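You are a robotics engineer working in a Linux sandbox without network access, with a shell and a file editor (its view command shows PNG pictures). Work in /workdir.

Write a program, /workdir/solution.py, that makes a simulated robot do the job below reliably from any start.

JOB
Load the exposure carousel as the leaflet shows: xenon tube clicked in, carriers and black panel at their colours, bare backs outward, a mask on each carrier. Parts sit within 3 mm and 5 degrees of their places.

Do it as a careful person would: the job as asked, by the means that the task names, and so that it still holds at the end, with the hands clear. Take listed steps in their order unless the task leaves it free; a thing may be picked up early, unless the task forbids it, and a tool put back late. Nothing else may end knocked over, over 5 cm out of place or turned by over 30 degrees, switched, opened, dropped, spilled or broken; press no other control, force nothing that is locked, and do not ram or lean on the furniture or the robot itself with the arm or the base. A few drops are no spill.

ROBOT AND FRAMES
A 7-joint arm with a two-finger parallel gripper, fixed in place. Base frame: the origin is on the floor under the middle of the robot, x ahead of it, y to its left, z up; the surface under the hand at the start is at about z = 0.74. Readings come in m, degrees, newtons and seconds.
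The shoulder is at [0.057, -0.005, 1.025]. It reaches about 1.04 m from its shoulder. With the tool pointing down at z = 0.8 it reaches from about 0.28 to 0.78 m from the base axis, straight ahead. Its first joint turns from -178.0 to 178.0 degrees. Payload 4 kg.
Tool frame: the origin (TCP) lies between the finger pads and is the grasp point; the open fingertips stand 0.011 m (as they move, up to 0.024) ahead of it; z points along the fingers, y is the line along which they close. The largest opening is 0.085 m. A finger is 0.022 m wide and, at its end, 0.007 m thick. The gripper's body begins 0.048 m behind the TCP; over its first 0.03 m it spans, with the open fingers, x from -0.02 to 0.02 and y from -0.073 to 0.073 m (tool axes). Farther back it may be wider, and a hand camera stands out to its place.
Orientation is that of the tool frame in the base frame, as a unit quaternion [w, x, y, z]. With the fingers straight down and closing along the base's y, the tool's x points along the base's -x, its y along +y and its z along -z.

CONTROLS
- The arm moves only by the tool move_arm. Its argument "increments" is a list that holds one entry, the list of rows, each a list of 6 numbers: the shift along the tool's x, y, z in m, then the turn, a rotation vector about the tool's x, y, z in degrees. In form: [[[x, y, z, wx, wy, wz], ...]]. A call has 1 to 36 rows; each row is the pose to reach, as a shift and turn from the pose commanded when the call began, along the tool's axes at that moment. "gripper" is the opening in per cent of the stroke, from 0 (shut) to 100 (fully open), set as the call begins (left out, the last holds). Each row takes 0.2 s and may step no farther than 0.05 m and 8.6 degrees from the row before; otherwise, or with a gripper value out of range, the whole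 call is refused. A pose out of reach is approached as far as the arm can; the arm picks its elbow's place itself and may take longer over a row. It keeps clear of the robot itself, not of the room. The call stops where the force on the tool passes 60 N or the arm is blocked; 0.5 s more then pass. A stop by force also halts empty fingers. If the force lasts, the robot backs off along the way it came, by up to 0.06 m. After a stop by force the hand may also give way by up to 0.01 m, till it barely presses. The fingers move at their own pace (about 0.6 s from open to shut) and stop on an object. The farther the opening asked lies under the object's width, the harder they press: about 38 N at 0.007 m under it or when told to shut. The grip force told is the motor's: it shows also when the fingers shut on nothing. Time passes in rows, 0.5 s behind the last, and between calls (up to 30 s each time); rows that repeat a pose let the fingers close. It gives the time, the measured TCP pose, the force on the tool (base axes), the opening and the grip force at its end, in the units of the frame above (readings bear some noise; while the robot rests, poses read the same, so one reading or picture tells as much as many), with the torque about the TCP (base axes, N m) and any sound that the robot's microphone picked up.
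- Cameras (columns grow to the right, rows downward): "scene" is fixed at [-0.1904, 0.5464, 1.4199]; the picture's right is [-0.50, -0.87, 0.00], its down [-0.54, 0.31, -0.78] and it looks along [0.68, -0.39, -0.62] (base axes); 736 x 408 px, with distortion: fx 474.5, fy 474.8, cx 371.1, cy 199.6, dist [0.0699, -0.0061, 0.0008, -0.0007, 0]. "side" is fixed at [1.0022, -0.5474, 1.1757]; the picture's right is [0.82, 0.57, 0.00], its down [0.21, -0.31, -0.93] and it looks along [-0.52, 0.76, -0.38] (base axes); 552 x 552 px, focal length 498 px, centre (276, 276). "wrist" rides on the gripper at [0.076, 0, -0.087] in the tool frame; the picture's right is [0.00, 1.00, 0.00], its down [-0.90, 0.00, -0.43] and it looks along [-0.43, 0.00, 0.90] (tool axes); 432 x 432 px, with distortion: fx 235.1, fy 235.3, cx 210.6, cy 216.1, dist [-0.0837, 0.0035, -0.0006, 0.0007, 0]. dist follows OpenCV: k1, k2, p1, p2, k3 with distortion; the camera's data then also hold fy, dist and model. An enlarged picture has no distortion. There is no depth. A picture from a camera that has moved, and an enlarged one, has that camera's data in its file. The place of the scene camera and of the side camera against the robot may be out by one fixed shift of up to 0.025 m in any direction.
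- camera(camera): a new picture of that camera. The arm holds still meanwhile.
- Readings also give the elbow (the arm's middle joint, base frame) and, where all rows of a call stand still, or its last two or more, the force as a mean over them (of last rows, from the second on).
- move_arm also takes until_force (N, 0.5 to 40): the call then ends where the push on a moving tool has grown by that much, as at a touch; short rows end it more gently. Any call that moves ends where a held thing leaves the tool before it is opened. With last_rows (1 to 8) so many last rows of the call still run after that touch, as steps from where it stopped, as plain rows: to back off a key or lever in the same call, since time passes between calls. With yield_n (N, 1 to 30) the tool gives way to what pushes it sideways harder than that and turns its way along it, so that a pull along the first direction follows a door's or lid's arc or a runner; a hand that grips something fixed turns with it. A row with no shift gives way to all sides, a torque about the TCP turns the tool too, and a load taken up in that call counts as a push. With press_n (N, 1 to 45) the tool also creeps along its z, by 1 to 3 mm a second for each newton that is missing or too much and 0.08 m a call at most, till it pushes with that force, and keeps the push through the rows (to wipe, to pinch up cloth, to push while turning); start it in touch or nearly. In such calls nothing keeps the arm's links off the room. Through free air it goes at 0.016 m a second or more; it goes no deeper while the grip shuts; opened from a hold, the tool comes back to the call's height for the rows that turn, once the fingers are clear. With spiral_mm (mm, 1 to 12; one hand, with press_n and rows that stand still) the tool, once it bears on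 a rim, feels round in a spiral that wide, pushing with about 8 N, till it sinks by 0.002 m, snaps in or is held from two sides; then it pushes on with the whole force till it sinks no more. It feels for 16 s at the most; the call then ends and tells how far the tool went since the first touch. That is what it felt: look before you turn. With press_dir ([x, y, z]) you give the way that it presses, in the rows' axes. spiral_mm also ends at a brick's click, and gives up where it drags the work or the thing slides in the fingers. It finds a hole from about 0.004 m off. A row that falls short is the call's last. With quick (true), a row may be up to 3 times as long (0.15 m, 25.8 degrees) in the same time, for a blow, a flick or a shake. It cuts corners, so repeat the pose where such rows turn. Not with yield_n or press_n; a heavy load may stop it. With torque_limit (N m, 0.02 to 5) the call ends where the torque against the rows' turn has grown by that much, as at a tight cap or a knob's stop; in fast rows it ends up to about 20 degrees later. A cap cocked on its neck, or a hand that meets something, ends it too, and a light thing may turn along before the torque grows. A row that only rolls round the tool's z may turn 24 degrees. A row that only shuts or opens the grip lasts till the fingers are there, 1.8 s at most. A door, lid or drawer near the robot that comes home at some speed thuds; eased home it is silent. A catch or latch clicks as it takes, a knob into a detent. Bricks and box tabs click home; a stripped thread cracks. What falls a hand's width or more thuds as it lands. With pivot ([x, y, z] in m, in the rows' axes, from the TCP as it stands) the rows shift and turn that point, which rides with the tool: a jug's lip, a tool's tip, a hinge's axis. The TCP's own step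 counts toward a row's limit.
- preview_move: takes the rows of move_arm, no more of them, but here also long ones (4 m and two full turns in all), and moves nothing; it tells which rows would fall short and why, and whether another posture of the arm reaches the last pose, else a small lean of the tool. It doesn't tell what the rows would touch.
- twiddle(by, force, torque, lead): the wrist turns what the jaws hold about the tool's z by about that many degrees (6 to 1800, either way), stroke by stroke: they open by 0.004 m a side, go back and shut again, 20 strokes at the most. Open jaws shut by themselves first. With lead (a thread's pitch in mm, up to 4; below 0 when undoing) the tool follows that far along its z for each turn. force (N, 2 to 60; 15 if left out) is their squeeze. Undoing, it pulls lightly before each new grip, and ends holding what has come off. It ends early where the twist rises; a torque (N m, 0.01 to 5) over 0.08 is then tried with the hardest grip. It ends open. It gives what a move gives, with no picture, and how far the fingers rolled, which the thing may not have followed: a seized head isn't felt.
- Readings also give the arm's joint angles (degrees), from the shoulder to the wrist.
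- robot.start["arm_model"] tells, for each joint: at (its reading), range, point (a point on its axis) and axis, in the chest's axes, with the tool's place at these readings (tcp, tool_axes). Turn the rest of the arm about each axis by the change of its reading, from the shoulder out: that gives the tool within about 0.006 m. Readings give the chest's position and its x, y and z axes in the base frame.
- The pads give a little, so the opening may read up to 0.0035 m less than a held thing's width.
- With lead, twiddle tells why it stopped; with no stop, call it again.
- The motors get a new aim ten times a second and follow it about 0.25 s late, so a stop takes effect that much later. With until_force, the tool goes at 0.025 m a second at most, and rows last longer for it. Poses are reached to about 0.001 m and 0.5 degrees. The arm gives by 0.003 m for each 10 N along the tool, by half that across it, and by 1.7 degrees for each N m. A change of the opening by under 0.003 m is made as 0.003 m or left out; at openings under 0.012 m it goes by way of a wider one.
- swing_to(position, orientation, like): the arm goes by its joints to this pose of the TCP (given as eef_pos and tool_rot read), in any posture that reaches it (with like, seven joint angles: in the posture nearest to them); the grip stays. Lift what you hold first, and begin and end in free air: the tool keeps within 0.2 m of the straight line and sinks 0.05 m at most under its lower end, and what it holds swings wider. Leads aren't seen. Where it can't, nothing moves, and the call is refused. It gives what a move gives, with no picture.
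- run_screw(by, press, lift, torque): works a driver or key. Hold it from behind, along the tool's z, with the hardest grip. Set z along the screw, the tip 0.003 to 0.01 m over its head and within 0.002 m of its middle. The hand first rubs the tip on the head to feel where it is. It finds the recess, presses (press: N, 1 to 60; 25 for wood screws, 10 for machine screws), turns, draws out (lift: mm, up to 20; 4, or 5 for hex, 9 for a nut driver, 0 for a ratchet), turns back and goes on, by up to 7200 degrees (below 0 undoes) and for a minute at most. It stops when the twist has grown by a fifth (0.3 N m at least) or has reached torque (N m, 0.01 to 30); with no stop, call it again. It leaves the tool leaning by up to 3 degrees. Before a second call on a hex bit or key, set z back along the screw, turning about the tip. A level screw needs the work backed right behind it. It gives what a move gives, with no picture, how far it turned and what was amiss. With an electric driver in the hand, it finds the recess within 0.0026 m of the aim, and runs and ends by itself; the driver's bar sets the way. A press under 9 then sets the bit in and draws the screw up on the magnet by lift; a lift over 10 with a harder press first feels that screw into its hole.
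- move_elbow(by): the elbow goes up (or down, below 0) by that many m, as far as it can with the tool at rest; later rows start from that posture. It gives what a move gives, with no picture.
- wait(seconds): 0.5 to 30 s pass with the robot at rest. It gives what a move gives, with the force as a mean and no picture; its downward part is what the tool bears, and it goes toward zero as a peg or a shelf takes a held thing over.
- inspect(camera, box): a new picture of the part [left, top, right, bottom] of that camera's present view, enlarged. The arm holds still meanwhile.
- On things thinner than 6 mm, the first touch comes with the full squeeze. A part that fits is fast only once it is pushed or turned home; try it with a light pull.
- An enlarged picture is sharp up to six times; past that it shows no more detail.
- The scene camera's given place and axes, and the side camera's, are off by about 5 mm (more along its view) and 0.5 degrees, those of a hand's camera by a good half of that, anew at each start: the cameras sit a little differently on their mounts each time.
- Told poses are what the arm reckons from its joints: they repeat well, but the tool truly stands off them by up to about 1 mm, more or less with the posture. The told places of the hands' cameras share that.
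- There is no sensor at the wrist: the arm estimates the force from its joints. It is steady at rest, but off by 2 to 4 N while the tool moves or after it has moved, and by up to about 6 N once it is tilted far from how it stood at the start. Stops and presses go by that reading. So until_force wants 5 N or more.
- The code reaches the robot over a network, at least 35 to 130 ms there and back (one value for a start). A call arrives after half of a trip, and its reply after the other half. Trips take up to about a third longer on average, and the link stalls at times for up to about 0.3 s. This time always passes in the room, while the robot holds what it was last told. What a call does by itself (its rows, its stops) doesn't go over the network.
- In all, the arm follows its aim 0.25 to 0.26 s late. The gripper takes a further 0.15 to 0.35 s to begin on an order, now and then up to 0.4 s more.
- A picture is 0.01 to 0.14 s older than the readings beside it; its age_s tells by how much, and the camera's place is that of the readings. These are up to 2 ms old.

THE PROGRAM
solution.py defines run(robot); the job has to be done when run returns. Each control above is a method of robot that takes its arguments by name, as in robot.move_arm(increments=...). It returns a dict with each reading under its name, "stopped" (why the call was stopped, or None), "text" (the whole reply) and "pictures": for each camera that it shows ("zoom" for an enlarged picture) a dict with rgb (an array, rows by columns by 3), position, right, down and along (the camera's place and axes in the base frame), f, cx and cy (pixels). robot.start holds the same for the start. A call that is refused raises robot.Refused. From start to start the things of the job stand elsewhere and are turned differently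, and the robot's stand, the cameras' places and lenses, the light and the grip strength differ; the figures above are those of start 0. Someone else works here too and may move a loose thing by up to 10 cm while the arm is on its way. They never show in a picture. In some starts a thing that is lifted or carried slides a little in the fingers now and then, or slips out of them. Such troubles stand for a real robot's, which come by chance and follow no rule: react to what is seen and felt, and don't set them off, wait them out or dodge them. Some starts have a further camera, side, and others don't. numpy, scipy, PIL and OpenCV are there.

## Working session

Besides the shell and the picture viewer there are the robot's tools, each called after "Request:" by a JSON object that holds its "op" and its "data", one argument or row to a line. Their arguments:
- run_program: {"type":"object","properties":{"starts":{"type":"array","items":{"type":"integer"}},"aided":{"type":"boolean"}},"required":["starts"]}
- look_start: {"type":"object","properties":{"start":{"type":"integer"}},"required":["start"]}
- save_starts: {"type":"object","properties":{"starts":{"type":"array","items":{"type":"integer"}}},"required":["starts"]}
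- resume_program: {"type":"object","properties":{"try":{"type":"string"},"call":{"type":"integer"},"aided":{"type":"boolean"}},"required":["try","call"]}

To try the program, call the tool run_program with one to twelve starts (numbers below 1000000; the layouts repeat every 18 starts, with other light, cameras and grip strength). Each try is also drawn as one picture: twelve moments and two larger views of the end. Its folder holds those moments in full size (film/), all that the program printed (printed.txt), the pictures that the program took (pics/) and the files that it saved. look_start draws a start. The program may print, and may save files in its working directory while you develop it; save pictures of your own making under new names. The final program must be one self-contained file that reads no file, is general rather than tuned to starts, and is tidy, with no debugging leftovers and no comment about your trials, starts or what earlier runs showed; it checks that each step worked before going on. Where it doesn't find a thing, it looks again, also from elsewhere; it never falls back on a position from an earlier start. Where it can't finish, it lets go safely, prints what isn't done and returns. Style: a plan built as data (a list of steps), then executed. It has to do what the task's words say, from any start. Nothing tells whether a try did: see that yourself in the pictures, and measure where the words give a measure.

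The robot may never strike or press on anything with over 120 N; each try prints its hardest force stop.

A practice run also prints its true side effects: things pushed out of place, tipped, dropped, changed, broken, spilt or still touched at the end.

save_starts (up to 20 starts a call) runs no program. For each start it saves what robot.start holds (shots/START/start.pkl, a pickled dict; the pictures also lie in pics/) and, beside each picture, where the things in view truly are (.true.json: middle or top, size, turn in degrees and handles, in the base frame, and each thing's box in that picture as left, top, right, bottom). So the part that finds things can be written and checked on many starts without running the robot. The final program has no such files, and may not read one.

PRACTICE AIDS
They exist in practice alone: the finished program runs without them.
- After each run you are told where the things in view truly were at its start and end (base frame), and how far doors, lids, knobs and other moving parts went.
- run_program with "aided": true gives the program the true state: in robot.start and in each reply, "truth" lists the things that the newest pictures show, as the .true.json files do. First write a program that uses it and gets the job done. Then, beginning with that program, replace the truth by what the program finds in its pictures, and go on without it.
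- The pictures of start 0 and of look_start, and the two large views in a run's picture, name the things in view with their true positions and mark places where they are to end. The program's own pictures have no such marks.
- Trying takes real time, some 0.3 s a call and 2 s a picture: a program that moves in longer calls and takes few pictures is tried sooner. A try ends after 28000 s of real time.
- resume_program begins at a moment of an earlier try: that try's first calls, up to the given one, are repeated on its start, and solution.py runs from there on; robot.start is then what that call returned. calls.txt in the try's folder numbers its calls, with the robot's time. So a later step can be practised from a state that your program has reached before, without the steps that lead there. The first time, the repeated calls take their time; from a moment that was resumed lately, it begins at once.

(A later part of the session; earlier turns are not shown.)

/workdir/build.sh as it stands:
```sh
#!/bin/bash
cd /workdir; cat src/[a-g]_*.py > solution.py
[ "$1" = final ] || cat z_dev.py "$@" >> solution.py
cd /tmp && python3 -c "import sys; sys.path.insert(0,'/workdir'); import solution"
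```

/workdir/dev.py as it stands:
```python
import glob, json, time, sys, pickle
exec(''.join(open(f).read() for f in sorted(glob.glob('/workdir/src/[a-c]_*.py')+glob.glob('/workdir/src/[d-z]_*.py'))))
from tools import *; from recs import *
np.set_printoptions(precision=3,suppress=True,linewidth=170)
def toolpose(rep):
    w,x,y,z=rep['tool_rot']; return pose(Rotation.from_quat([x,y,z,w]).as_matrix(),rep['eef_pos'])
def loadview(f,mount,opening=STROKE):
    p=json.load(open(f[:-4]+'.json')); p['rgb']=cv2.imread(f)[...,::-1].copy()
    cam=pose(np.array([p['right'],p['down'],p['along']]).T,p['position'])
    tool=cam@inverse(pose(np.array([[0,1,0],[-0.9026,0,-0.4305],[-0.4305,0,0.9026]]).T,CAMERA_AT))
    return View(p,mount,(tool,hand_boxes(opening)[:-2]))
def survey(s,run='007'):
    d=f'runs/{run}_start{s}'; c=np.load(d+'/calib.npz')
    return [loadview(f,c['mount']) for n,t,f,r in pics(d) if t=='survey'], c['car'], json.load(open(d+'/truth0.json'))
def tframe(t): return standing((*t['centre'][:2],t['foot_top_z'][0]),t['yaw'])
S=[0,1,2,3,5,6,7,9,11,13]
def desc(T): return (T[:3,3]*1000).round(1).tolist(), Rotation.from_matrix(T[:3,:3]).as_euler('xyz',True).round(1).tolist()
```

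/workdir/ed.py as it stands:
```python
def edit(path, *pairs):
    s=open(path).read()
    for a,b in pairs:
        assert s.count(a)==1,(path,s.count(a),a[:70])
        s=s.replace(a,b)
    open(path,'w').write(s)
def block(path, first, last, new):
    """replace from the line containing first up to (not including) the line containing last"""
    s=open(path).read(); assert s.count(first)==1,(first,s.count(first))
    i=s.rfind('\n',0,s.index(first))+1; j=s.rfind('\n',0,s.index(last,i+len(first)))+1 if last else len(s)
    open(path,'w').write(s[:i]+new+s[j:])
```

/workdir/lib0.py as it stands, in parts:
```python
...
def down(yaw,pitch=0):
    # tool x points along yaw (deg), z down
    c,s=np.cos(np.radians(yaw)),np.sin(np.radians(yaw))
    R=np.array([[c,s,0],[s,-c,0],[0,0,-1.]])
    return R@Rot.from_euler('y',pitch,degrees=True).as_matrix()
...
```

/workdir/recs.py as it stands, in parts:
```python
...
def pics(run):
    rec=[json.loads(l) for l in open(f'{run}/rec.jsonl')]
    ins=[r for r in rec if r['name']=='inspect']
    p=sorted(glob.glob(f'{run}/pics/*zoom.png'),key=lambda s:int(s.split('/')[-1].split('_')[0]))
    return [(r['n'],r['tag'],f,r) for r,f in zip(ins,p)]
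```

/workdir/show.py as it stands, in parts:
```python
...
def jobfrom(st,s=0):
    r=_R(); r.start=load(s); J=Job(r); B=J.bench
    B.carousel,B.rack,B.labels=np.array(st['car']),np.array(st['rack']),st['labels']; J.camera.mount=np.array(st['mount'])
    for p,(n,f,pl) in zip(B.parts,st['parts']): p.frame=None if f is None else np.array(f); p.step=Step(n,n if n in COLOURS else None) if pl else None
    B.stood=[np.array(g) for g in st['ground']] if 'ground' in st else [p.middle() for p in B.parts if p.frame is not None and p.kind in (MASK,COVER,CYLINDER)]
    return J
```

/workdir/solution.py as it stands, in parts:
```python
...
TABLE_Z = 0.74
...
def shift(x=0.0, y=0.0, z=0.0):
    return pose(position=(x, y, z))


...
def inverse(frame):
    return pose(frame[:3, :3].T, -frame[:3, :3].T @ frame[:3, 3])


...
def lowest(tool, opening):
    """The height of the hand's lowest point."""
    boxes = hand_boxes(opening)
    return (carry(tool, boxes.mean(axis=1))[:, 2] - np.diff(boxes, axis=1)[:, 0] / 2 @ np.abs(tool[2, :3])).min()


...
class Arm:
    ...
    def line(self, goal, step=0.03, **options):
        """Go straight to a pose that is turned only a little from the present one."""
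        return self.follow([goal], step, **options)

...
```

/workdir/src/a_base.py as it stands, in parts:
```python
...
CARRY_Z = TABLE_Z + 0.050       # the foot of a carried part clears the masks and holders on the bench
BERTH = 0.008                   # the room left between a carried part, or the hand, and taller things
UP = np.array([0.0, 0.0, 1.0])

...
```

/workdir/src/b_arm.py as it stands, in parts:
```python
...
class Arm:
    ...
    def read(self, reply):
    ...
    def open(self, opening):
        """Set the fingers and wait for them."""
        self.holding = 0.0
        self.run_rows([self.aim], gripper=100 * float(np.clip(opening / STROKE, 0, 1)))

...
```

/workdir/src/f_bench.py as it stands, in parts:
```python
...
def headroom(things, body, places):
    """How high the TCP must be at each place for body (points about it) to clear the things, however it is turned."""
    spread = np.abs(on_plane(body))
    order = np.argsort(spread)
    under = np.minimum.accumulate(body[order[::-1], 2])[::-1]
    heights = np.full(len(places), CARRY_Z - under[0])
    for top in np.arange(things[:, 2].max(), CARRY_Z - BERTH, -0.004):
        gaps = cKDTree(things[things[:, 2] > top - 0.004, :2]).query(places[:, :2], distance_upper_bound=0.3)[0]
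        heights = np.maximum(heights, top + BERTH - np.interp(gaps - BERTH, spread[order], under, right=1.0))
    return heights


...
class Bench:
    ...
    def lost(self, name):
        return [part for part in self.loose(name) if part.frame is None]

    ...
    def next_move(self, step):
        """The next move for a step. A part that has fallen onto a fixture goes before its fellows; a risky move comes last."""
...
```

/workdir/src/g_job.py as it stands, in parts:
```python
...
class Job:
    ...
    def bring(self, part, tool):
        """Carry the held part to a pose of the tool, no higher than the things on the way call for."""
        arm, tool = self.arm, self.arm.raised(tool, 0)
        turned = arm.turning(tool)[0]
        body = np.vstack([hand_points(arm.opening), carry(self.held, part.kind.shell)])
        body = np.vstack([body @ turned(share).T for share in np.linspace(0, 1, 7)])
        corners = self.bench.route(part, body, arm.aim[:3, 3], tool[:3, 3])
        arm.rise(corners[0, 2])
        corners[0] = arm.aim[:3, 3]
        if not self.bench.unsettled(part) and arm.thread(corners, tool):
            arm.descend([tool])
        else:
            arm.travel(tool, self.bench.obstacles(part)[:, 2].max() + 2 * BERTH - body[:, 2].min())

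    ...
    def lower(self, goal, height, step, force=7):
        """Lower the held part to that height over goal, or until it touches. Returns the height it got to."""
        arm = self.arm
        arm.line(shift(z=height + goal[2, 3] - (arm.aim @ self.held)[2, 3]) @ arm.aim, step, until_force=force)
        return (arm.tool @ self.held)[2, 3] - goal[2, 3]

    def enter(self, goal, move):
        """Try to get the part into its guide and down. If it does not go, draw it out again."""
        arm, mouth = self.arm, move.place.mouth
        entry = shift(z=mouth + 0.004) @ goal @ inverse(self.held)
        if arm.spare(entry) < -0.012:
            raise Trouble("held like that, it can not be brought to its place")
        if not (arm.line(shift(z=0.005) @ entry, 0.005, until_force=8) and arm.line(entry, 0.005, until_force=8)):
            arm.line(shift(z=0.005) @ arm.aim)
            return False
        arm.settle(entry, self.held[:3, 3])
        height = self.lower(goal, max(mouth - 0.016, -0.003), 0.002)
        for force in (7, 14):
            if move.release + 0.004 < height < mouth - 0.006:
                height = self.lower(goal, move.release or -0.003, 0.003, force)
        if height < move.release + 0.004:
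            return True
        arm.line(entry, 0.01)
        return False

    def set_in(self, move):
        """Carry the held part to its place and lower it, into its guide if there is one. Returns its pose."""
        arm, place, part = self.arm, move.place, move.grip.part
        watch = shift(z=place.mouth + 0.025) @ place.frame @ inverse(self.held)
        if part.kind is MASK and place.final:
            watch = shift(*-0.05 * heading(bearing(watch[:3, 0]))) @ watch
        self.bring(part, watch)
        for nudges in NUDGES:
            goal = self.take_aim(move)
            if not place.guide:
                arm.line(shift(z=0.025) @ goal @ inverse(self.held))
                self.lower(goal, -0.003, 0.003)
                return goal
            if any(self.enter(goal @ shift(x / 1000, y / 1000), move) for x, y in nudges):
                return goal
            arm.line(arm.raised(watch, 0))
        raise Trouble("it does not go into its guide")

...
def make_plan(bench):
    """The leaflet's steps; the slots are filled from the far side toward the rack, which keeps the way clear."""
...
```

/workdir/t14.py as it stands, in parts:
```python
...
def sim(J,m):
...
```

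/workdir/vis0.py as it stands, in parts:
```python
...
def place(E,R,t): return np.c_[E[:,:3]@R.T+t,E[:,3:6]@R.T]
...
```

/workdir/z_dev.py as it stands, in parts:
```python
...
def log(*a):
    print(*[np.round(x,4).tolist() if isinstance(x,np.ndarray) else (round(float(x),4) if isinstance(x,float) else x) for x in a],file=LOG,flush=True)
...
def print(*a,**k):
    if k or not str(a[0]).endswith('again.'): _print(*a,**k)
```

```bash
cd /workdir && cat src/e_find.py; cat z_dev.py
```

```text
# ---------------------------------------------------------------- finding

def ramp(values, zero, one):
    return np.clip((values - zero) / (one - zero), 0, 1)


def surround(bright, size):
    """The brightness with all dark spots under that many pixels filled in."""
    return cv2.morphologyEx(bright, cv2.MORPH_CLOSE, np.ones((int(size) | 1,) * 2, np.uint8)) + 0.01


def cue(view, name):
    """How much each pixel looks like the named part: 0 to 1, or NaN where the hand is in the way."""
    colours = view.balanced()
    r, g, b = np.moveaxis(colours + 0.02, -1, 0)
    bright, grey = colours.max(axis=2), ramp(np.abs(tint(colours)), 0.24, 0.14)
    scale = view.focal / (view.eye[2] - TABLE_Z)
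    if name in ("mask", "black"):
        likeness = ramp(bright / np.minimum(surround(bright, 0.075 * scale), 1), 0.75, 0.5) * grey
        if name == "mask":
            likeness = np.maximum(likeness, ramp(b / r, 1.05, 1.11) * ramp(bright, 1.15, 1.0) * grey)
    elif name == "cylinder":
        likeness = ramp(1 - r / g, 0.015, 0.055) * ramp(b / g, 1.03, 1.0) * grey
    elif name == "tube":
        ground = cv2.medianBlur(np.clip(100 * bright, 0, 255).astype(np.uint8), int(0.05 * scale) | 1) / 100 + 0.1
        likeness = ramp((bright + 0.1) / ground, 1.05, 1.2) * grey
    elif name == "cover":
        ground = surround(bright, 0.014 * scale)
        likeness = ramp(bright / ground, 0.85, 0.55) * ramp(ground, 0.4, 0.6)
    else:
        likeness = ramp(unlikeness(colours)[..., COLOURS.index(name)], 0.5, 0.25) * ramp(np.abs(tint(colours)), *((0.27, 0.37) if name == "blue" else (0.15, 0.22)))
    return np.pad(np.where(view.uncovered(), likeness, np.nan), 1, constant_values=np.nan).astype(np.float32)


class Terrain:
    """What a loose part can rest on: the floor, a function of the place, and the known things, a cloud of points."""
    CELL = 0.004

    def __init__(self, floor, things):
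        self.floor, self.corner = floor, things[:, :2].min(axis=0) - 5 * self.CELL
        self.tops = np.full((np.ptp(things[:, :2], axis=0) / self.CELL).astype(int) + 11, TABLE_Z)
        np.maximum.at(self.tops, self.cells(things), things[:, 2])
        self.tops = maximum_filter(self.tops, 3)

    def cells(self, points):
        cells = np.clip(np.rint((points[..., :2] - self.corner) / self.CELL), 0, np.array(self.tops.shape) - 1).astype(int)
        return cells[..., 0], cells[..., 1]

    def doubt(self, kind, frames):
        """What speaks against each pose: that the part sinks in, floats, would tip over, or stands on its head."""
        shells = kind.shell[::5] @ frames[:, :3, :3].transpose(0, 2, 1) + frames[:, None, :3, 3]
        sunk = (self.floor(shells, -0.004) - shells[..., 2]).max(axis=1)
        heights = shells[..., 2] - self.tops[self.cells(shells)]
        afloat = np.maximum(0.0, heights.min(axis=1))
        spans = (shells - shells.mean(axis=1, keepdims=True)) @ np.array([heading(angle) for angle in range(0, 360, 30)]).T
        unborne = -np.where((heights < afloat[:, None] + 0.006)[..., None], spans, -1.0).max(axis=1).min(axis=1)
        headlong = ramp(frames[:, 2, 2], -0.4, -0.8) * (kind in (CARRIER, TUBE))
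        return (20 * np.maximum(0, sunk - 0.001) + 0.2 * ramp(afloat, 0.003, 0.02) + 0.12 * ramp(unborne, 0.004, 0.016)
                + 0.08 * headlong)


class Evidence:
    """What several views show of one kind of part."""

    def __init__(self, views, name, terrain=None):
        self.views, self.cues, self.terrain = views, [cue(view, name) for view in views], terrain

    def discount(self, shell):
        for view, likeness in zip(self.views, self.cues):
            weights = np.ones_like(likeness)
            cv2.fillConvexPoly(weights, cv2.convexHull(np.rint(view.project(shell) + 1).astype(np.int32)), 0.35)
            likeness *= weights

    def readings(self, points):
        for view, likeness in zip(self.views, self.cues):
            pixels = np.clip(view.project(points) + 1.5, 0, np.array(likeness.shape[::-1]) - 1).astype(int)
            yield view, likeness[pixels[..., 1], pixels[..., 0]]

    def lay(self, stencil, frames):
        """Lay a stencil at each pose. For each view: the points, which of them count, and the likeness there."""
        points, first, second = stencil[:, :3], stencil[:, 6:9], stencil[:, 9:12]
        placed = points @ frames[:, :3, :3].transpose(0, 2, 1) + frames[:, None, :3, 3]
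        for view, values in self.readings(placed):
            eyes = np.einsum("nij,ni->nj", frames[:, :3, :3], view.eye - frames[:, :3, 3])
            counts = (eyes @ first.T > np.sum(points * first, axis=1)) != (eyes @ second.T > np.sum(points * second, axis=1))
            yield view, placed, counts, values

    def match(self, stencil, frames):
        """For each pose: the likeness within the part's outline less that just round it, over the views."""
        stencil, scores = stencil[stencil[:, 12] != 0], []
        for _, _, counts, values in self.lay(stencil, frames):
            seen = counts & ~np.isnan(values)
            inside, outside = (np.where(seen & side, values, 0).sum(axis=1) / np.maximum((seen & side).sum(axis=1), 1)
                               for side in (stencil[:, 12] > 0, stencil[:, 12] < 0))
            scores.append(np.where(seen.sum(axis=1) > 0.8 * counts.sum(axis=1), inside - outside, np.nan))
        return np.nansum(scores, axis=0) / np.maximum(np.sum(~np.isnan(scores), axis=0), 2)

    def trace(self, stencil, frames, blur):
        """For each pose: the share of the part's outline that has an edge within about blur of it."""
        stencil, found, seen, whole = stencil[stencil[:, 12] == 0], 0.0, 0, 0
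        ahead = 1e-3 * stencil[:, 3:6] @ frames[:, :3, :3].transpose(0, 2, 1)
        for view, placed, counts, values in self.lay(stencil, frames):
            rows, columns = np.nonzero(counts & ~np.isnan(values))
            points = placed[rows, columns]
            pixels = view.project(points)
            runs = np.rint(np.angle(on_plane(view.project(points + ahead[rows, columns]) - pixels)) * 8 / np.pi).astype(int) % 8
            gaps = view.edge_gaps[runs, (pixels[:, 1] + 0.5).astype(int), (pixels[:, 0] + 0.5).astype(int)]
            found += np.bincount(rows, 1 / (1 + (gaps * view.depth(points) / view.focal / blur) ** 2), len(frames))
            seen, whole = seen + np.bincount(rows, minlength=len(frames)), np.maximum(whole, counts.sum(axis=1))
        return found / np.maximum(seen, 2 * whole + 1)

    def fits(self, kind, frames, blur):
        """How well each pose explains the views, by colour and by edges, and is one that the part could rest in."""
        share = 0.5 if kind in (CARRIER, CYLINDER) else 0.25
        return (share * self.match(kind.stencil, frames) + (1 - share) * self.trace(kind.stencil, frames, blur)
                - self.terrain.doubt(kind, frames))

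    def blobs(self, centre, radius, levels, count):
        """The points on the levels where the likeness stands out most in all views."""
        ticks, reliefs = np.arange(-radius, radius, 0.003), []
        grid = np.stack(np.meshgrid(centre[0] + ticks, centre[1] + ticks, levels, indexing="ij"), axis=-1)
        for layer in np.moveaxis(grid, 2, 0):
            values = np.array([values for _, values in self.readings(layer)])
            agreed = np.where(np.sum(~np.isnan(values), axis=0) >= 2, np.nan_to_num(values, nan=1.0).min(axis=0), 0)
            reliefs.append(cv2.GaussianBlur(agreed, (0, 0), 4) - cv2.GaussianBlur(agreed, (0, 0), 10))
        relief = np.stack(reliefs, axis=-1)
        peaks = (relief == maximum_filter(relief, (7, 7, 3))) & (relief > 0.01)
        return grid[peaks][np.argsort(-relief[peaks])[:count]]


def climb(score, frames, pivot, freedom, rounds=14, brood=12):
    """Improve each of many poses by ever smaller random shifts and turns about its pivot."""
    dice = np.random.default_rng(0)
    scores = score(frames)
    for size in np.geomspace(1, 0.12, rounds):
        steps = dice.normal(size=(len(frames) * brood, 6)) * freedom * size
        young = np.repeat(frames, brood, axis=0)
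        middles = young[:, :3, :3] @ pivot + young[:, :3, 3]
        young[:, :3, :3] = Rotation.from_rotvec(steps[:, 3:]).as_matrix() @ young[:, :3, :3]
        young[:, :3, 3] = middles + steps[:, :3] - young[:, :3, :3] @ pivot
        tried = score(young).reshape(-1, brood)
        best = np.arange(len(frames)) * brood + tried.argmax(axis=1)
        better = tried.max(axis=1) > scores
        frames[better], scores[better] = young[best[better]], tried.max(axis=1)[better]
    return frames, scores


def distinct(frames, scores, points, apart):
    """(score, pose) pairs, best first, without those that put the points close to where a better one has them."""
    places, kept = np.array([carry(frame, points).ravel() for frame in frames]), []
    for i in np.argsort(-scores):
        if (np.linalg.norm(places[kept] - places[i], axis=1) > apart).all():
            kept.append(i)
    return [(scores[i], frames[i]) for i in kept]


SLIDE = np.array([0.005, 0.005, 0, 0, 0, 0.3])
TUMBLE = np.array([0.004, 0.004, 0.004, 0.25, 0.25, 0.25])


def seek_standing(evidence, kind, centre, radius, floor):
    """Candidates for a part that stands on the given level."""
    def score(frames):
        return evidence.match(HEAD_STENCIL if kind is CARRIER else kind.stencil, frames)

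    spots = evidence.blobs(centre, radius, [floor + kind.pivot[2]], 100)
    if not len(spots):
        return []
    if kind.round:
        ways_to_stand = np.array([standing(offset, yaw) for offset in lattice(0.013, 0.013, 0.003) for yaw in (0, 15, 30)])
    else:
        ways_to_stand = np.array([turn("z", yaw) @ shift(x) for yaw in range(0, 180, 15) for x in (-0.014, 0, 0.014)])
    frames = np.array([shift(*spot[:2], floor) @ ways_to_stand for spot in spots])
    scores = np.array([score(row) for row in frames])
    best = np.argsort(-scores.max(axis=1))[:20, None]
    frames = frames[best, np.argsort(-scores[best[:, 0]], axis=1)[:, :3]].reshape(-1, 4, 4)
    return distinct(*climb(score, frames, kind.pivot, SLIDE / (1 + kind.round)), kind.pivot, 0.025)


def lookalikes(kind):
    """Changes of a pose that leave much of the part's look as it is: swings about its pivot, and turns end for end."""
    swings = [shift(*kind.pivot) @ turn("x", angle) @ shift(*-kind.pivot) for angle in range(0, 360, 6)]
    swaps = [shift(z=share * kind.height) @ turn("x", 180) for share in np.arange(0.7, 1.31, 0.05)]
    return np.array([change @ turn("z", angle) for change in swings + swaps for angle in (0, 90, 180)])


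def refine(evidence, kind, frames):
    """Candidates from rough poses of a part that may lie any way."""
    middle, frames, ends = kind.height / 2 * UP, np.array(frames), kind.box[0] * (0, 1 - kind.round, 1)
    for blur, size, pivot, count in ((0.004, 1.0, kind.pivot, 40), (0.002, 0.6, kind.pivot, 30), (0.0015, 0.25, middle, 20),
                                     (0.001, 0.08, middle, 20)):
        found = distinct(*climb(lambda f: evidence.fits(kind, f, blur), frames, pivot, TUMBLE * size), ends, 0.006)[:count]
        if size > 0.5:
            others = np.vstack([frame @ lookalikes(kind) for _, frame in found[:6]])
            found += distinct(others, evidence.fits(kind, others, blur), ends, 0.012)[:20]
        frames = np.array([frame for _, frame in found])
    return found


def seek_fallen(evidence, kind, centre, radius):
    """Rough poses of a part that may lie, lean or stand any way."""
    leans = [turn("x", a) @ turn("z", b) for a in (0, 18, 36, 55, 75, 90, 105, 125) for b in ((0,) if kind.round else (0, 90, 180))]
    poses = np.array([turn("z", yaw) @ lean @ shift(z=-spot) for yaw in range(0, 360, 15) for lean in leans for spot in kind.spots])
    seeds, blobs = [], evidence.blobs(centre, radius, TABLE_Z + np.arange(0.007, kind.height + 0.03, 0.012), 50)
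    for blob in blobs:
        frames = shift(*blob) @ poses
        seeds += list(frames[np.argsort(-evidence.fits(kind, frames, 0.005))[:max(6, 150 // len(blobs))]])
    spots = np.array([shift(*spot) for spot in lattice(radius, radius, 0.008) + [*centre[:2], TABLE_Z]])
    for rest in [turn("x", angle) for angle in kind.rests]:
        rest = shift(z=-carry(rest, kind.shell)[:, 2].min()) @ rest
        yaws = [0] if kind.round and abs(rest[2, 2]) > 0.5 else range(0, 180 if kind.reversible else 360, 12)
        frames = np.array([spots @ turn("z", yaw) @ rest for yaw in yaws])
        scores = np.array([evidence.trace(kind.stencil, row, 0.004) for row in frames])
        seeds += list(frames.reshape(-1, 4, 4)[np.argsort(-scores.ravel())[:30]])
    return seeds


def way_round(view, part, frame):
    """A carrier's pose, turned round if the view shows fabric where it has the bare back; None if the head is not its own.

    The bare back mirrors the label, so the fabric is told by the least coloured part of the face; black goes by brightness.
    """
    def colours(low, high):
        points = carry(frame @ shift(y=CARRIER.half[1], z=(low + high) / 2) @ turn("x", 90), lattice(0.016, (high - low) / 2, 0.004))
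        return view.sample(view.project(points[view.shows(points)]), view.balanced())

    head, face = colours(0.110, 0.114), colours(0.060, 0.098)
    if min(len(head), len(face)) < 6:
        return None
    if part.name == "black":
        own = np.median(head) < 0.6 and np.median(np.abs(tint(head))) < 0.15
        fabric = np.median(face) < 1.5 * np.median(head)
    else:
        head, face = ((tint(sample) * np.exp(-1j * np.radians(HUES[part.name]))) for sample in (head, face))
        own = np.median(head.real) > 0.15 and abs(np.median(np.angle(head, True))) < 20
        fabric = np.percentile(face.real, 15) > 0.26 * np.median(head.real)
    return frame @ turn("z", 180 * fabric) if own else None


def tipped(views, part):
    """The pose of a carrier in a holder as the views show it: leaning to either side, upright, or else as it was."""
    upright = standing(part.frame[:3, 3], bearing(part.frame[:3, 0]))
    leans = np.arange(-8, 9, 2)
    scores = Evidence(views, part.name).match(HEAD_STENCIL, np.array([part.frame] + [upright @ turn("x", lean) for lean in leans]))
    if scores.max() < max(0.45, scores[0] + 0.15):
        return part.frame
    lean = leans[scores[1:].argmax()]
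    return upright @ turn("x", np.sign(lean) * LEAN if abs(lean) > 3 else 0)


def spot_rack(views, centre):
    """The rack's pose from the coloured carriers that stand in it, or None, and how many of them bear it out.

    Their places alone may leave it open which way round the rack is; the side that shows their fabric then decides.
    """
    carriers = []
    for evidence in [Evidence(views, name) for name in HUES]:
        for score, frame in seek_standing(evidence, CARRIER, centre, 0.6, TABLE_Z + PLATE)[:1]:
            frames = np.array([frame, frame @ turn("z", 180)])
            carriers += [frames[evidence.match(CARRIER.stencil, frames).argmax()]] * int(score > 0.4)
    carriers, places = np.reshape(carriers, (-1, 4, 4)), on_plane(RACK_PLACES)
    feet, widths = on_plane(carriers[:, :3, 3]), on_plane(carriers[:, :3, 0])
    rack, count, most = None, 0, 3.5
    for (foot, width), place, flip in product(zip(feet, widths), places, (1, -1)):
        gaps = np.abs(foot + flip * width * (places - place) - feet[:, None])
        hit = gaps.min(axis=1) < 0.022
        merit = hit @ (1 + 0.08 * (flip * widths / width).real)
        if merit > most:
            (middle, spin), *_ = np.linalg.lstsq(np.vander(places[gaps.argmin(axis=1)[hit]], 2, True), feet[hit], rcond=None)
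            rack, count, most = standing((middle.real, middle.imag, TABLE_Z + PLATE), np.angle(spin, True)), hit.sum(), merit
    return rack, count


import json, time, functools, traceback
LOG=open('log.txt','w')
def desc(T): return None if T is None else ((T[:3,3]*1000).round(1).tolist(), Rotation.from_matrix(T[:3,:3]).as_euler('xyz',True).round(1).tolist())
def log(*a):
    print(*[np.round(x,4).tolist() if isinstance(x,np.ndarray) else (round(float(x),4) if isinstance(x,float) else x) for x in a],file=LOG,flush=True)
TAG=[]; ST={}; CAP=[1300]
class Rec:
    def __init__(s,r): s.r=r; s.start=r.start; s.Refused=r.Refused; s.n=0; s.truth=r.start.get('truth'); s.f=open('rec.jsonl','w'); json.dump(s.truth,open('truth0.json','w'))
    def __getattr__(s,name):
        def call(**kw):
            t=time.time(); s.n+=1
            if s.n>CAP[0]: raise SystemError('call cap')
            try: rep=getattr(s.r,name)(**kw)
            except s.Refused as e: log('REFUSED',s.n,name,str(e)[:400]); s.n-=1; raise
            if rep.get('truth'): s.truth=rep['truth']
            extra={k:v for k,v in rep.items() if k not in('text','truth','pictures','chest position','chest axes','elbow')}
            J=ST.get('job'); state=None
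            if name=='inspect' and J: state=dict(tool=J.arm.tool,opening=J.arm.opening,held=J.held,mount=J.camera.mount,car=J.bench.carousel,rack=J.bench.rack,labels=J.bench.labels,ground=J.bench.stood,parts=[(p.name,p.frame,p.step is not None) for p in J.bench.parts])
            s.f.write(json.dumps(dict(n=s.n,name=name,tag='/'.join(TAG),kw=kw if name!='move_arm' else None,rep=extra,state=state,truth=rep.get('truth') if name=='inspect' else None),default=lambda o:np.asarray(o).tolist())+'\n'); s.f.flush()
            if name!='inspect':
                odd={k:(v[:60] if isinstance(v,str) else v) for k,v in extra.items() if k not in('time','eef_pos','tool_rot','wrist_force','moment','grip_width','gripper_force','joint angles','mean force',"joints allow a turn about the tool's z of") and v is not None and not k.startswith('stopped in')}
                log('    ',s.n,name[:5],len(kw.get('increments',[[]])[0]),{k:round(v,1) for k,v in kw.items() if k not in('increments','position','orientation','like','press_dir')} or '',rep.get('time'),rep.get('eef_pos'),rep.get('wrist_force'),rep.get('grip_width'),rep.get('gripper_force'),[round(j) for j in rep.get('joint angles',[])],odd or '')
            return rep
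        return call
def truth_of(part):
    T=ST['rec'].truth
    if not T or part.frame is None: return ''
    key={'mask':'cover mask','cover':'filter cover','cylinder':'filter cyl','tube':'xenon'}.get(part.name,part.name)
    T=[t for t in T if t['name'].startswith(key)]
    if not T: return 'unseen'
    t=min(T,key=lambda t:length(np.array(t['centre'])-part.middle()))
    return 'TRUE-EST %s yaw %s/%.1f tilt %s'%(((np.array(t['centre'])-part.middle())*1000).round(1).tolist(),t['yaw'],bearing(part.frame[:3,0]),'%s/%.0f'%(t['tilt'],angle_between(part.frame[:3,2],UP)))
def trace(cls,name,before=None,after=None):
    f=getattr(cls,name)
    @functools.wraps(f)
    def g(self,*a,**k):
        TAG.append("t" if name=="transfer" else name if name!="perform" else str(a[0]).replace(' to the ','>').replace(' slot','')); t=time.process_time()
        try:
            if before: log(name,ST['rec'].n,*before(self,*a,**k))
            r=f(self,*a,**k)
            if after: log(name,ST['rec'].n,'->',*after(self,r,*a,**k),'cpu %.1f'%(time.process_time()-t))
            return r
        except Trouble as e:
            if not getattr(e,'told',0): log('!!',ST['rec'].n,'/'.join(TAG),e); e.told=1
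            raise
        finally: TAG.pop()
    setattr(cls,name,g)
trace(Job,'perform',before=lambda J,s:['=====',s])
trace(Job,'measure_carousel',after=lambda J,r,c:[r,desc(J.bench.carousel),desc(J.camera.mount)])
trace(Job,'take_stock',after=lambda J,r,*a,**k:[[(p.name,None) for p in J.bench.loose() if p.frame is None],[(p.name,desc(p.frame)) for p in J.bench.loose() if p.frame is not None and not p.upright()]])
trace(Bench,'next_move',after=lambda B,m,s:['DRAG',m.part.name,round(m.cost,1),desc(m.tool),m.way] if isinstance(m,Drag) else [m.grip.part.name,'cost %.1f+%.1f'%(m.grip.cost,m.cost-m.grip.cost),'spot',round(m.grip.pads[2,3],3),'side',round(bearing(m.grip.pads[:3,0])),'tilt %.0f'%slant(m.grip.hold),'slant %.0f/%.0f'%(slant(m.grip.part.frame@m.grip.flip@m.grip.hold),slant(m.place.frame@m.grip.hold)),'open',m.grip.opening,'rel',m.release,'final' if m.place.final else ('STAGE',desc(m.place.frame)),'from',desc(m.grip.part.frame)[0]])
trace(Job,'examine',after=lambda J,r,g:[truth_of(g.part)])
trace(Job,'search',after=lambda J,r,p,s:[p.name,desc(p.frame),truth_of(p)])
trace(Job,'candidates',after=lambda J,r,p,v,s:[len(v),[(round(float(a),2),[int(x) for x in 1000*carry(f,p.kind.height/2*UP)],int(angle_between(f[:3,2],UP))) for a,f in r[:3]]])
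trace(Job,'review'); trace(Job,'drag'); trace(Job,'look_over',after=lambda J,r,s:[desc(J.bench.rack),[(p.name,truth_of(p)) for p in J.bench.parts if p.kind is CARRIER and p.frame is not None and not p.upright() and p.frame[2,2]>.98]])
for n in ('pick','put','take_aim','put_back','click_in','measure_hold'): trace(Job,n)
trace(Job,'enter',after=lambda J,r,*a:[r])
trace(Job,'lower',after=lambda J,r,*a:[r])
trace(Job,'confirm',after=lambda J,r,p,s,t:[p.name,r,'' if p.step or not r else 'LEANS',truth_of(p)]); trace(Job,'transfer')
_fit=fit_edges
def fit_edges(views,outline,frame,*a,**k):
    f,s=_fit(views,outline,frame,*a,**k); log('  fit',ST['rec'].n,TAG[-1],round(s,2),*desc(inverse(frame)@f)); return f,s
_init=Job.__init__
def _i(self,robot): _init(self,robot); ST['job']=self
Job.__init__=_i
_run=run
def run(robot):
    ST['rec']=Rec(robot)
    try: _run(ST['rec'])
    except SystemError: log('CAP'); _print('call cap')
    except Exception: log('CRASH',traceback.format_exc()); raise
_print=print
def print(*a,**k):
    if k or not str(a[0]).endswith('again.'): _print(*a,**k)
```

```bash
cd /workdir && cat > t59.py <<'EOF'
import sys
from t14 import *
import glob
runs=sorted(glob.glob('runs/019_start*'))+sorted(glob.glob('runs/017_start*'))[6:]
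runs=[r for r in runs if not r.endswith('129')]
k=int(sys.argv[1])
for run in runs[k::2]:
    s=int(run.split('start')[1])
    st=[r for n,t,f,r in pics(run) if 'examine' in t][0]['state']; st.pop('ground',None); J=jobfrom(st,s%18); B=J.bench
    out=[]
    for step in make_plan(B):
        m=B.next_move(step); c,foot,ok,w=sim(J,m); m.grip.part.step=step
        if not ok or not m.place.final or w>15: out.append((step.part[:3],foot.round().astype(int).tolist(),'' if ok else 'HIGH','w%.0f'%w,'' if m.place.final else 'STAGE'))
    print(s,s%18,out,flush=True)
EOF
cat show.py | head -40; (timeout 560 python3 t59.py 0 > o1.txt 2>&1 & timeout 560 python3 t59.py 1 > o2.txt 2>&1; wait); cat o1.txt o2.txt
```

```text
from dev import *
def stateview(f,r):
    st=r['state']; p=json.load(open(f[:-4]+'.json')); p['rgb']=cv2.imread(f)[...,::-1].copy()
    tool=np.array(st['tool'])
    return View(p,np.array(st['mount']),(tool,hand_boxes(st['opening'])[:-2])), st
def draw(im,v,outline,frame,col):
    e=outline(carry(inverse(frame),v.eye)); P=carry(frame,e[:,:3]); ok=v.shows(P)
    for q,o in zip(v.project(P),ok):
        if o: cv2.circle(im,(int(q[0]*16),int(q[1]*16)),20,col,-1,cv2.LINE_AA,4)
def byn(run): return {n:(t,f,r) for n,t,f,r in pics(run)}
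class _R: pass
def jobfrom(st,s=0):
    r=_R(); r.start=load(s); J=Job(r); B=J.bench
    B.carousel,B.rack,B.labels=np.array(st['car']),np.array(st['rack']),st['labels']; J.camera.mount=np.array(st['mount'])
    for p,(n,f,pl) in zip(B.parts,st['parts']): p.frame=None if f is None else np.array(f); p.step=Step(n,n if n in COLOURS else None) if pl else None
    B.stood=[np.array(g) for g in st['ground']] if 'ground' in st else [p.middle() for p in B.parts if p.frame is not None and p.kind in (MASK,COVER,CYLINDER)]
    return J
136 10 []
138 12 []
140 14 []
142 16 []
144 0 []
146 2 [('mas', [50, 50, 155], 'HIGH', 'w0', '')]
130 4 []
Traceback (most recent call last):
  File "/workdir/t59.py", line 12, in <module>
    m=B.next_move(step); c,foot,ok,w=sim(J,m); m.grip.part.step=step
  File "<string>", line 1666, in next_move
dev.Trouble: the cover is not in sight
137 11 []
139 13 [('mas', [50, 50, 83, 155], 'HIGH', 'w0', '')]
Traceback (most recent call last):
  File "/workdir/t59.py", line 12, in <module>
    m=B.next_move(step); c,foot,ok,w=sim(J,m); m.grip.part.step=step
  File "<string>", line 1666, in next_move
dev.Trouble: the cover is not in sight
```

```bash
cd /workdir && python3 - <<'EOF'
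from ed import *
edit('t59.py',("        m=B.next_move(step);","        if B.lost(step.part): out.append('no '+step.part); continue\n        m=B.next_move(step);"))
EOF
(timeout 280 python3 t59.py 0 > o1.txt 2>&1 & timeout 280 python3 t59.py 1 > o2.txt 2>&1; wait); cat o1.txt o2.txt
python3 - <<'EOF'
import sys; sys.path.insert(0,'/workdir')
from ed import *
edit('/workdir/src/a_base.py',("BERTH = 0.008                   # the room left between a carried part, or the hand, and taller things\n",
"BERTH = 0.008                   # the room left between a carried part, or the hand, and taller things beside it\nHEADWAY = 0.020                 # and over them, which allows for a part that slides down in the fingers\n"))
edit('/workdir/src/f_bench.py',("CARRY_Z - BERTH, -0.004","CARRY_Z - HEADWAY, -0.004"),("top + BERTH - np.interp","top + HEADWAY - np.interp"))
edit('/workdir/src/g_job.py',("+ 2 * BERTH - body","+ HEADWAY - body"))
EOF
cat dev.py | head -20
(timeout 280 python3 t59.py 0 > o1.txt 2>&1 & timeout 280 python3 t59.py 1 > o2.txt 2>&1; wait); cat o1.txt o2.txt
```

```text
136 10 []
138 12 []
140 14 []
142 16 []
144 0 []
146 2 [('mas', [50, 50, 155], 'HIGH', 'w0', '')]
130 4 []
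132 6 ['no cover', ('mas', [50, 77, 114, 144], 'HIGH', 'w0', '')]
134 8 ['no cover']
137 11 []
139 13 [('mas', [50, 50, 83, 155], 'HIGH', 'w0', '')]
141 15 ['no cover']
143 17 ['no cover']
145 1 []
147 3 []
131 5 []
133 7 []
135 9 []
import glob, json, time, sys, pickle
exec(''.join(open(f).read() for f in sorted(glob.glob('/workdir/src/[a-c]_*.py')+glob.glob('/workdir/src/[d-z]_*.py'))))
from tools import *; from recs import *
np.set_printoptions(precision=3,suppress=True,linewidth=170)
def toolpose(rep):
    w,x,y,z=rep['tool_rot']; return pose(Rotation.from_quat([x,y,z,w]).as_matrix(),rep['eef_pos'])
def loadview(f,mount,opening=STROKE):
    p=json.load(open(f[:-4]+'.json')); p['rgb']=cv2.imread(f)[...,::-1].copy()
    cam=pose(np.array([p['right'],p['down'],p['along']]).T,p['position'])
    tool=cam@inverse(pose(np.array([[0,1,0],[-0.9026,0,-0.4305],[-0.4305,0,0.9026]]).T,CAMERA_AT))
    return View(p,mount,(tool,hand_boxes(opening)[:-2]))
def survey(s,run='007'):
    d=f'runs/{run}_start{s}'; c=np.load(d+'/calib.npz')
    return [loadview(f,c['mount']) for n,t,f,r in pics(d) if t=='survey'], c['car'], json.load(open(d+'/truth0.json'))
def tframe(t): return standing((*t['centre'][:2],t['foot_top_z'][0]),t['yaw'])
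S=[0,1,2,3,5,6,7,9,11,13]
def desc(T): return (T[:3,3]*1000).round(1).tolist(), Rotation.from_matrix(T[:3,:3]).as_euler('xyz',True).round(1).tolist()
136 10 []
138 12 []
140 14 []
142 16 []
144 0 []
146 2 [('mas', [50, 61, 155], 'HIGH', 'w0', '')]
130 4 []
132 6 ['no cover', ('blu', [50, 53, 53, 53], 'HIGH', 'w0', ''), ('mas', [50, 89, 126, 151], 'HIGH', 'w0', '')]
134 8 ['no cover']
137 11 []
139 13 [('gre', [55, 150, 71, 71, 71, 71, 71], 'HIGH', 'w2', '')]
141 15 ['no cover']
143 17 ['no cover']
145 1 []
147 3 []
131 5 []
133 7 []
135 9 []
```

```bash
cd /workdir && diff -r old/src_ctx11a src; cat o1.txt o2.txt
```

```text
diff -r old/src_ctx11a/a_base.py src/a_base.py
34c34,35
< BERTH = 0.008                   # the room left between a carried part, or the hand, and taller things
---
> BERTH = 0.008                   # the room left between a carried part, or the hand, and taller things beside it
> HEADWAY = 0.020                 # and over them, which allows for a part that slides down in the fingers
diff -r old/src_ctx11a/f_bench.py src/f_bench.py
81c81
<     for top in np.arange(things[:, 2].max(), CARRY_Z - BERTH, -0.004):
---
>     for top in np.arange(things[:, 2].max(), CARRY_Z - HEADWAY, -0.004):
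83c83
<         heights = np.maximum(heights, top + BERTH - np.interp(gaps - BERTH, spread[order], under, right=1.0))
---
>         heights = np.maximum(heights, top + HEADWAY - np.interp(gaps - BERTH, spread[order], under, right=1.0))
diff -r old/src_ctx11a/g_job.py src/g_job.py
272c272
<             arm.travel(tool, self.bench.obstacles(part)[:, 2].max() + 2 * BERTH - body[:, 2].min())
---
>             arm.travel(tool, self.bench.obstacles(part)[:, 2].max() + HEADWAY - body[:, 2].min())
136 10 []
138 12 []
140 14 []
142 16 []
144 0 []
146 2 [('mas', [50, 61, 155], 'HIGH', 'w0', '')]
130 4 []
132 6 ['no cover', ('blu', [50, 53, 53, 53], 'HIGH', 'w0', ''), ('mas', [50, 89, 126, 151], 'HIGH', 'w0', '')]
134 8 ['no cover']
137 11 []
139 13 [('gre', [55, 150, 71, 71, 71, 71, 71], 'HIGH', 'w2', '')]
141 15 ['no cover']
143 17 ['no cover']
145 1 []
147 3 []
131 5 []
133 7 []
135 9 []
```

```bash
cd /workdir && python3 - <<'EOF'
import glob,re
for f in sorted(glob.glob('runs/01[5-9]_start*/log.txt')):
    L=open(f).read().split('\n')
    for i,l in enumerate(L):
        if l.startswith('lower') and not any(x.startswith('enter') for x in L[i:i+14]) and not any(x.startswith('enter') for x in L[max(0,i-12):i]):
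            print(f[5:17],l[:40],'|',L[i-1][:150])
EOF
```

```text
015_start100 lower 664 -> 0.0005 cpu 0.0 |      664 move_ 10 {'until_force': 7} 844.8 [0.7231, 0.1166, 0.7827] [-1.6, 0.2, 1.8] 0.0132 31.9 [12, 65, 7, 45, -7, 71, -7] {'stopped': 'stopped in r
015_start100 lower 692 -> 0.0001 cpu 0.0 |      692 move_ 2 {'until_force': 7} 881.7 [0.585, 0.3271, 0.8638] [-2.5, -3.3, -0.7] 0.0452 41.8 [33, 58, 5, 46, -5, 84, -10] 
015_start100 lower 754 -> 0.0006 cpu 0.0 |      754 move_ 10 {'until_force': 7} 1003.3 [0.6652, -0.052, 0.7749] [-3.8, -0.7, 8.9] 0.0505 42.0 [-37, 85, -36, 39, -16, 87, 119] 
015_start104 lower 246 -> -0.0012 cpu 0.0 |      246 move_ 10 {'until_force': 7} 362.2 [0.399, 0.3194, 0.7632] [-0.9, -0.7, 4.9] 0.0448 33.1 [30, 45, -20, 102, 25, 37, 55] 
015_start104 lower 718 -> 0.0012 cpu 0.0 |      718 move_ 10 {'until_force': 7} 1103.5 [0.7187, 0.0134, 0.7797] [0.3, 1.8, 2.6] 0.0504 33.4 [-21, 71, -28, 47, -3, 71, -79] {'stopped': 'stopped 
015_start105 lower 266 -> 0.0012 cpu 0.0 |      266 move_ 3 {'until_force': 7} 365.5 [0.5412, 0.2954, 0.8651] [2.5, -0.1, 3.6] 0.0451 30.4 [41, 44, 17, 77, -13, 61, -54] 
015_start108 lower 294 -> 0.0014 cpu 0.0 |      294 move_ 3 {'until_force': 7} 371.1 [0.5913, 0.1539, 0.8653] [-0.9, 0.7, 3.6] 0.0454 22.5 [33, 44, 30, 80, -24, 62, -82] {'stopped': 'stopped in
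015_start111 lower 593 -> 0.0008 cpu 0.0 |      593 move_ 10 {'until_force': 7} 753.6 [0.6629, -0.0128, 0.7828] [1.2, -2.5, 1.6] 0.0133 21.2 [19, 60, 44, 71, -42, 65, -92] {'stopped': 'stopped 
015_start111 lower 623 -> 0.0007 cpu 0.0 |      623 move_ 2 {'until_force': 7} 794.2 [0.5908, 0.1541, 0.8645] [1.2, -0.1, 6.1] 0.0449 23.9 [14, 42, 3, 80, -11, 58, -89] 
016_start113 lower 248 -> -0.0005 cpu 0.0 |      248 move_ 3 {'until_force': 7} 313.7 [0.5575, 0.19, 0.8634] [0.0, -1.4, 3.0] 0.0448 34.9 [34, 41, 23, 84, -18, 59, -90] 
016_start114 lower 240 -> 0.0 cpu 0.0 |      240 move_ 2 {'until_force': 7} 305.8 [0.6275, 0.1908, 0.8639] [-0.5, -1.9, 3.6] 0.0452 21.4 [32, 50, 28, 67, -23, 68, -87] 
016_start114 lower 436 -> -0.0007 cpu 0.0 |      436 move_ 3 {'until_force': 7} 544.0 [0.5778, 0.3321, 0.8631] [1.1, -2.6, 1.7] 0.0448 22.0 [38, 51, 5, 61, 4, 69, 86] 
017_start133 lower 268 -> 0.0003 cpu 0.0 |      268 move_ 3 {'until_force': 7} 324.4 [0.4511, 0.294, 0.8641] [-1.2, -0.3, 3.3] 0.0448 38.0 [49, 35, 25, 98, -28, 50, -94] 
017_start133 lower 362 -> 0.0003 cpu 0.0 |      362 move_ 3 {'until_force': 7} 431.1 [0.3881, 0.3173, 0.8642] [-1.7, -0.5, 4.5] 0.0448 38.5 [35, 32, -12, 100, 9, 48, -7] 
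019_start137 lower 286 -> 0.0005 cpu 0.0 |      286 move_ 3 {'until_force': 7} 352.4 [0.5729, 0.3387, 0.8643] [-2.1, -1.7, 5.0] 0.0447 31.9 [33, 56, -7, 51, 10, 80, 32] 
019_start138 lower 290 -> 0.0045 cpu 0.0 |      290 move_ 10 {'until_force': 7} 468.5 [0.3411, 0.4863, 0.7689] [0.3, -0.2, -0.5] 0.0447 31.6 [50, 53, -19, 80, 21, 50, 60] {'stopped': 'stopped i
019_start142 lower 267 -> 0.0035 cpu 0.0 |      267 move_ 2 {'until_force': 7} 341.3 [0.5564, 0.1871, 0.8673] [1.2, -0.4, 0.1] 0.0448 29.0 [21, 39, 8, 86, -15, 56, -90] {'stopped': 'stopped in 
019_start143 lower 119 -> -0.0024 cpu 0.0 |      119 move_ 10 {'until_force': 7} 172.2 [0.6549, 0.1743, 0.8568] [-1.5, -0.8, -0.5] 0.0536 25.4 [7, 53, -21, 60, 18, 69, -27] 
019_start146 lower 667 -> 0.0001 cpu 0.0 |      667 move_ 10 {'until_force': 7} 962.9 [0.6629, 0.043, 0.7781] [-1.2, 0.4, 2.7] 0.0505 32.1 [5, 63, 35, 69, -62, 78, -47] 
```

```bash
cd /workdir && python3 - <<'EOF'
from ed import *
edit('src/g_job.py',("""            if not place.guide:
                arm.line(shift(z=0.025) @ goal @ inverse(self.held))
                self.lower(goal, -0.003, 0.003)
                return goal
""","""            if not place.guide:
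                self.set_down(goal)
                return goal
"""),("""    def enter(self, goal, move):
""","""    def set_down(self, goal):
        \"\"\"Lower the held part onto the bare bench. If it does not touch where it should, feel on down.\"\"\"
        arm = self.arm
        arm.line(shift(z=0.025) @ goal @ inverse(self.held))
        if self.lower(goal, -0.003, 0.003) < -0.0015:
            arm.line(shift(z=min(0.0, TABLE_Z + 0.003 - lowest(arm.aim, arm.opening))) @ arm.aim, 0.003, until_force=7)

    def enter(self, goal, move):
"""))
EOF
./build.sh final && python3 -m pyflakes solution.py 2>&1 | head; awk '{ if (length($0)>120) c++; if (length($0)>m) m=length($0) } END {print c, m, NR}' solution.py; awk 'length($0)>130 {print FNR": "length($0)}' solution.py | tr '\n' ' '
python3 - <<'EOF'
import ast,re,collections
src=open('/workdir/solution.py').read(); t=ast.parse(src)
names=collections.Counter(re.findall(r'[A-Za-z_][A-Za-z_0-9]*',src))
defs=set()
for n in ast.walk(t):
    if isinstance(n,(ast.FunctionDef,ast.ClassDef)): defs.add(n.name)
    if isinstance(n,(ast.Import,ast.ImportFrom)): defs|={a.asname or a.name for a in n.names}
    if isinstance(n,ast.Name) and isinstance(n.ctx,ast.Store): defs.add(n.id)
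    if isinstance(n,ast.Attribute) and isinstance(n.ctx,ast.Store): defs.add(n.attr)
    if isinstance(n,ast.arg): defs.add(n.arg)
print('used once:',[d for d in defs if names[d]<2])
for f in ast.walk(t):
    if isinstance(f,ast.FunctionDef):
        st={n.id for n in ast.walk(f) if isinstance(n,ast.Name) and isinstance(n.ctx,ast.Store)}|{a.arg for a in f.args.args}
        ld={n.id for n in ast.walk(f) if isinstance(n,ast.Name) and isinstance(n.ctx,ast.Load)}
        u=st-ld-{'_','self'}
        if u: print(f.name,u)
EOF
grep -n -i -E "start [0-9]|trial|debug|todo|earlier|truth|open\(['\"]|run [0-9]" solution.py | head
```

```text
python3.13: No module named pyflakes
67 164 2221
767: 133 830: 134 966: 164 1137: 132 1138: 132 1159: 133 1179: 131 1346: 132 1489: 137 1507: 134 1600: 140 1615: 132 1824: 131 1954: 133 1974: 143 2090: 137 used once: ['__str__', '__post_init__', 'run']
carousel_outline {'eye'}
spot_carousel {'count'}
cover_outline {'eye'}
rack_outline {'eye'}
```

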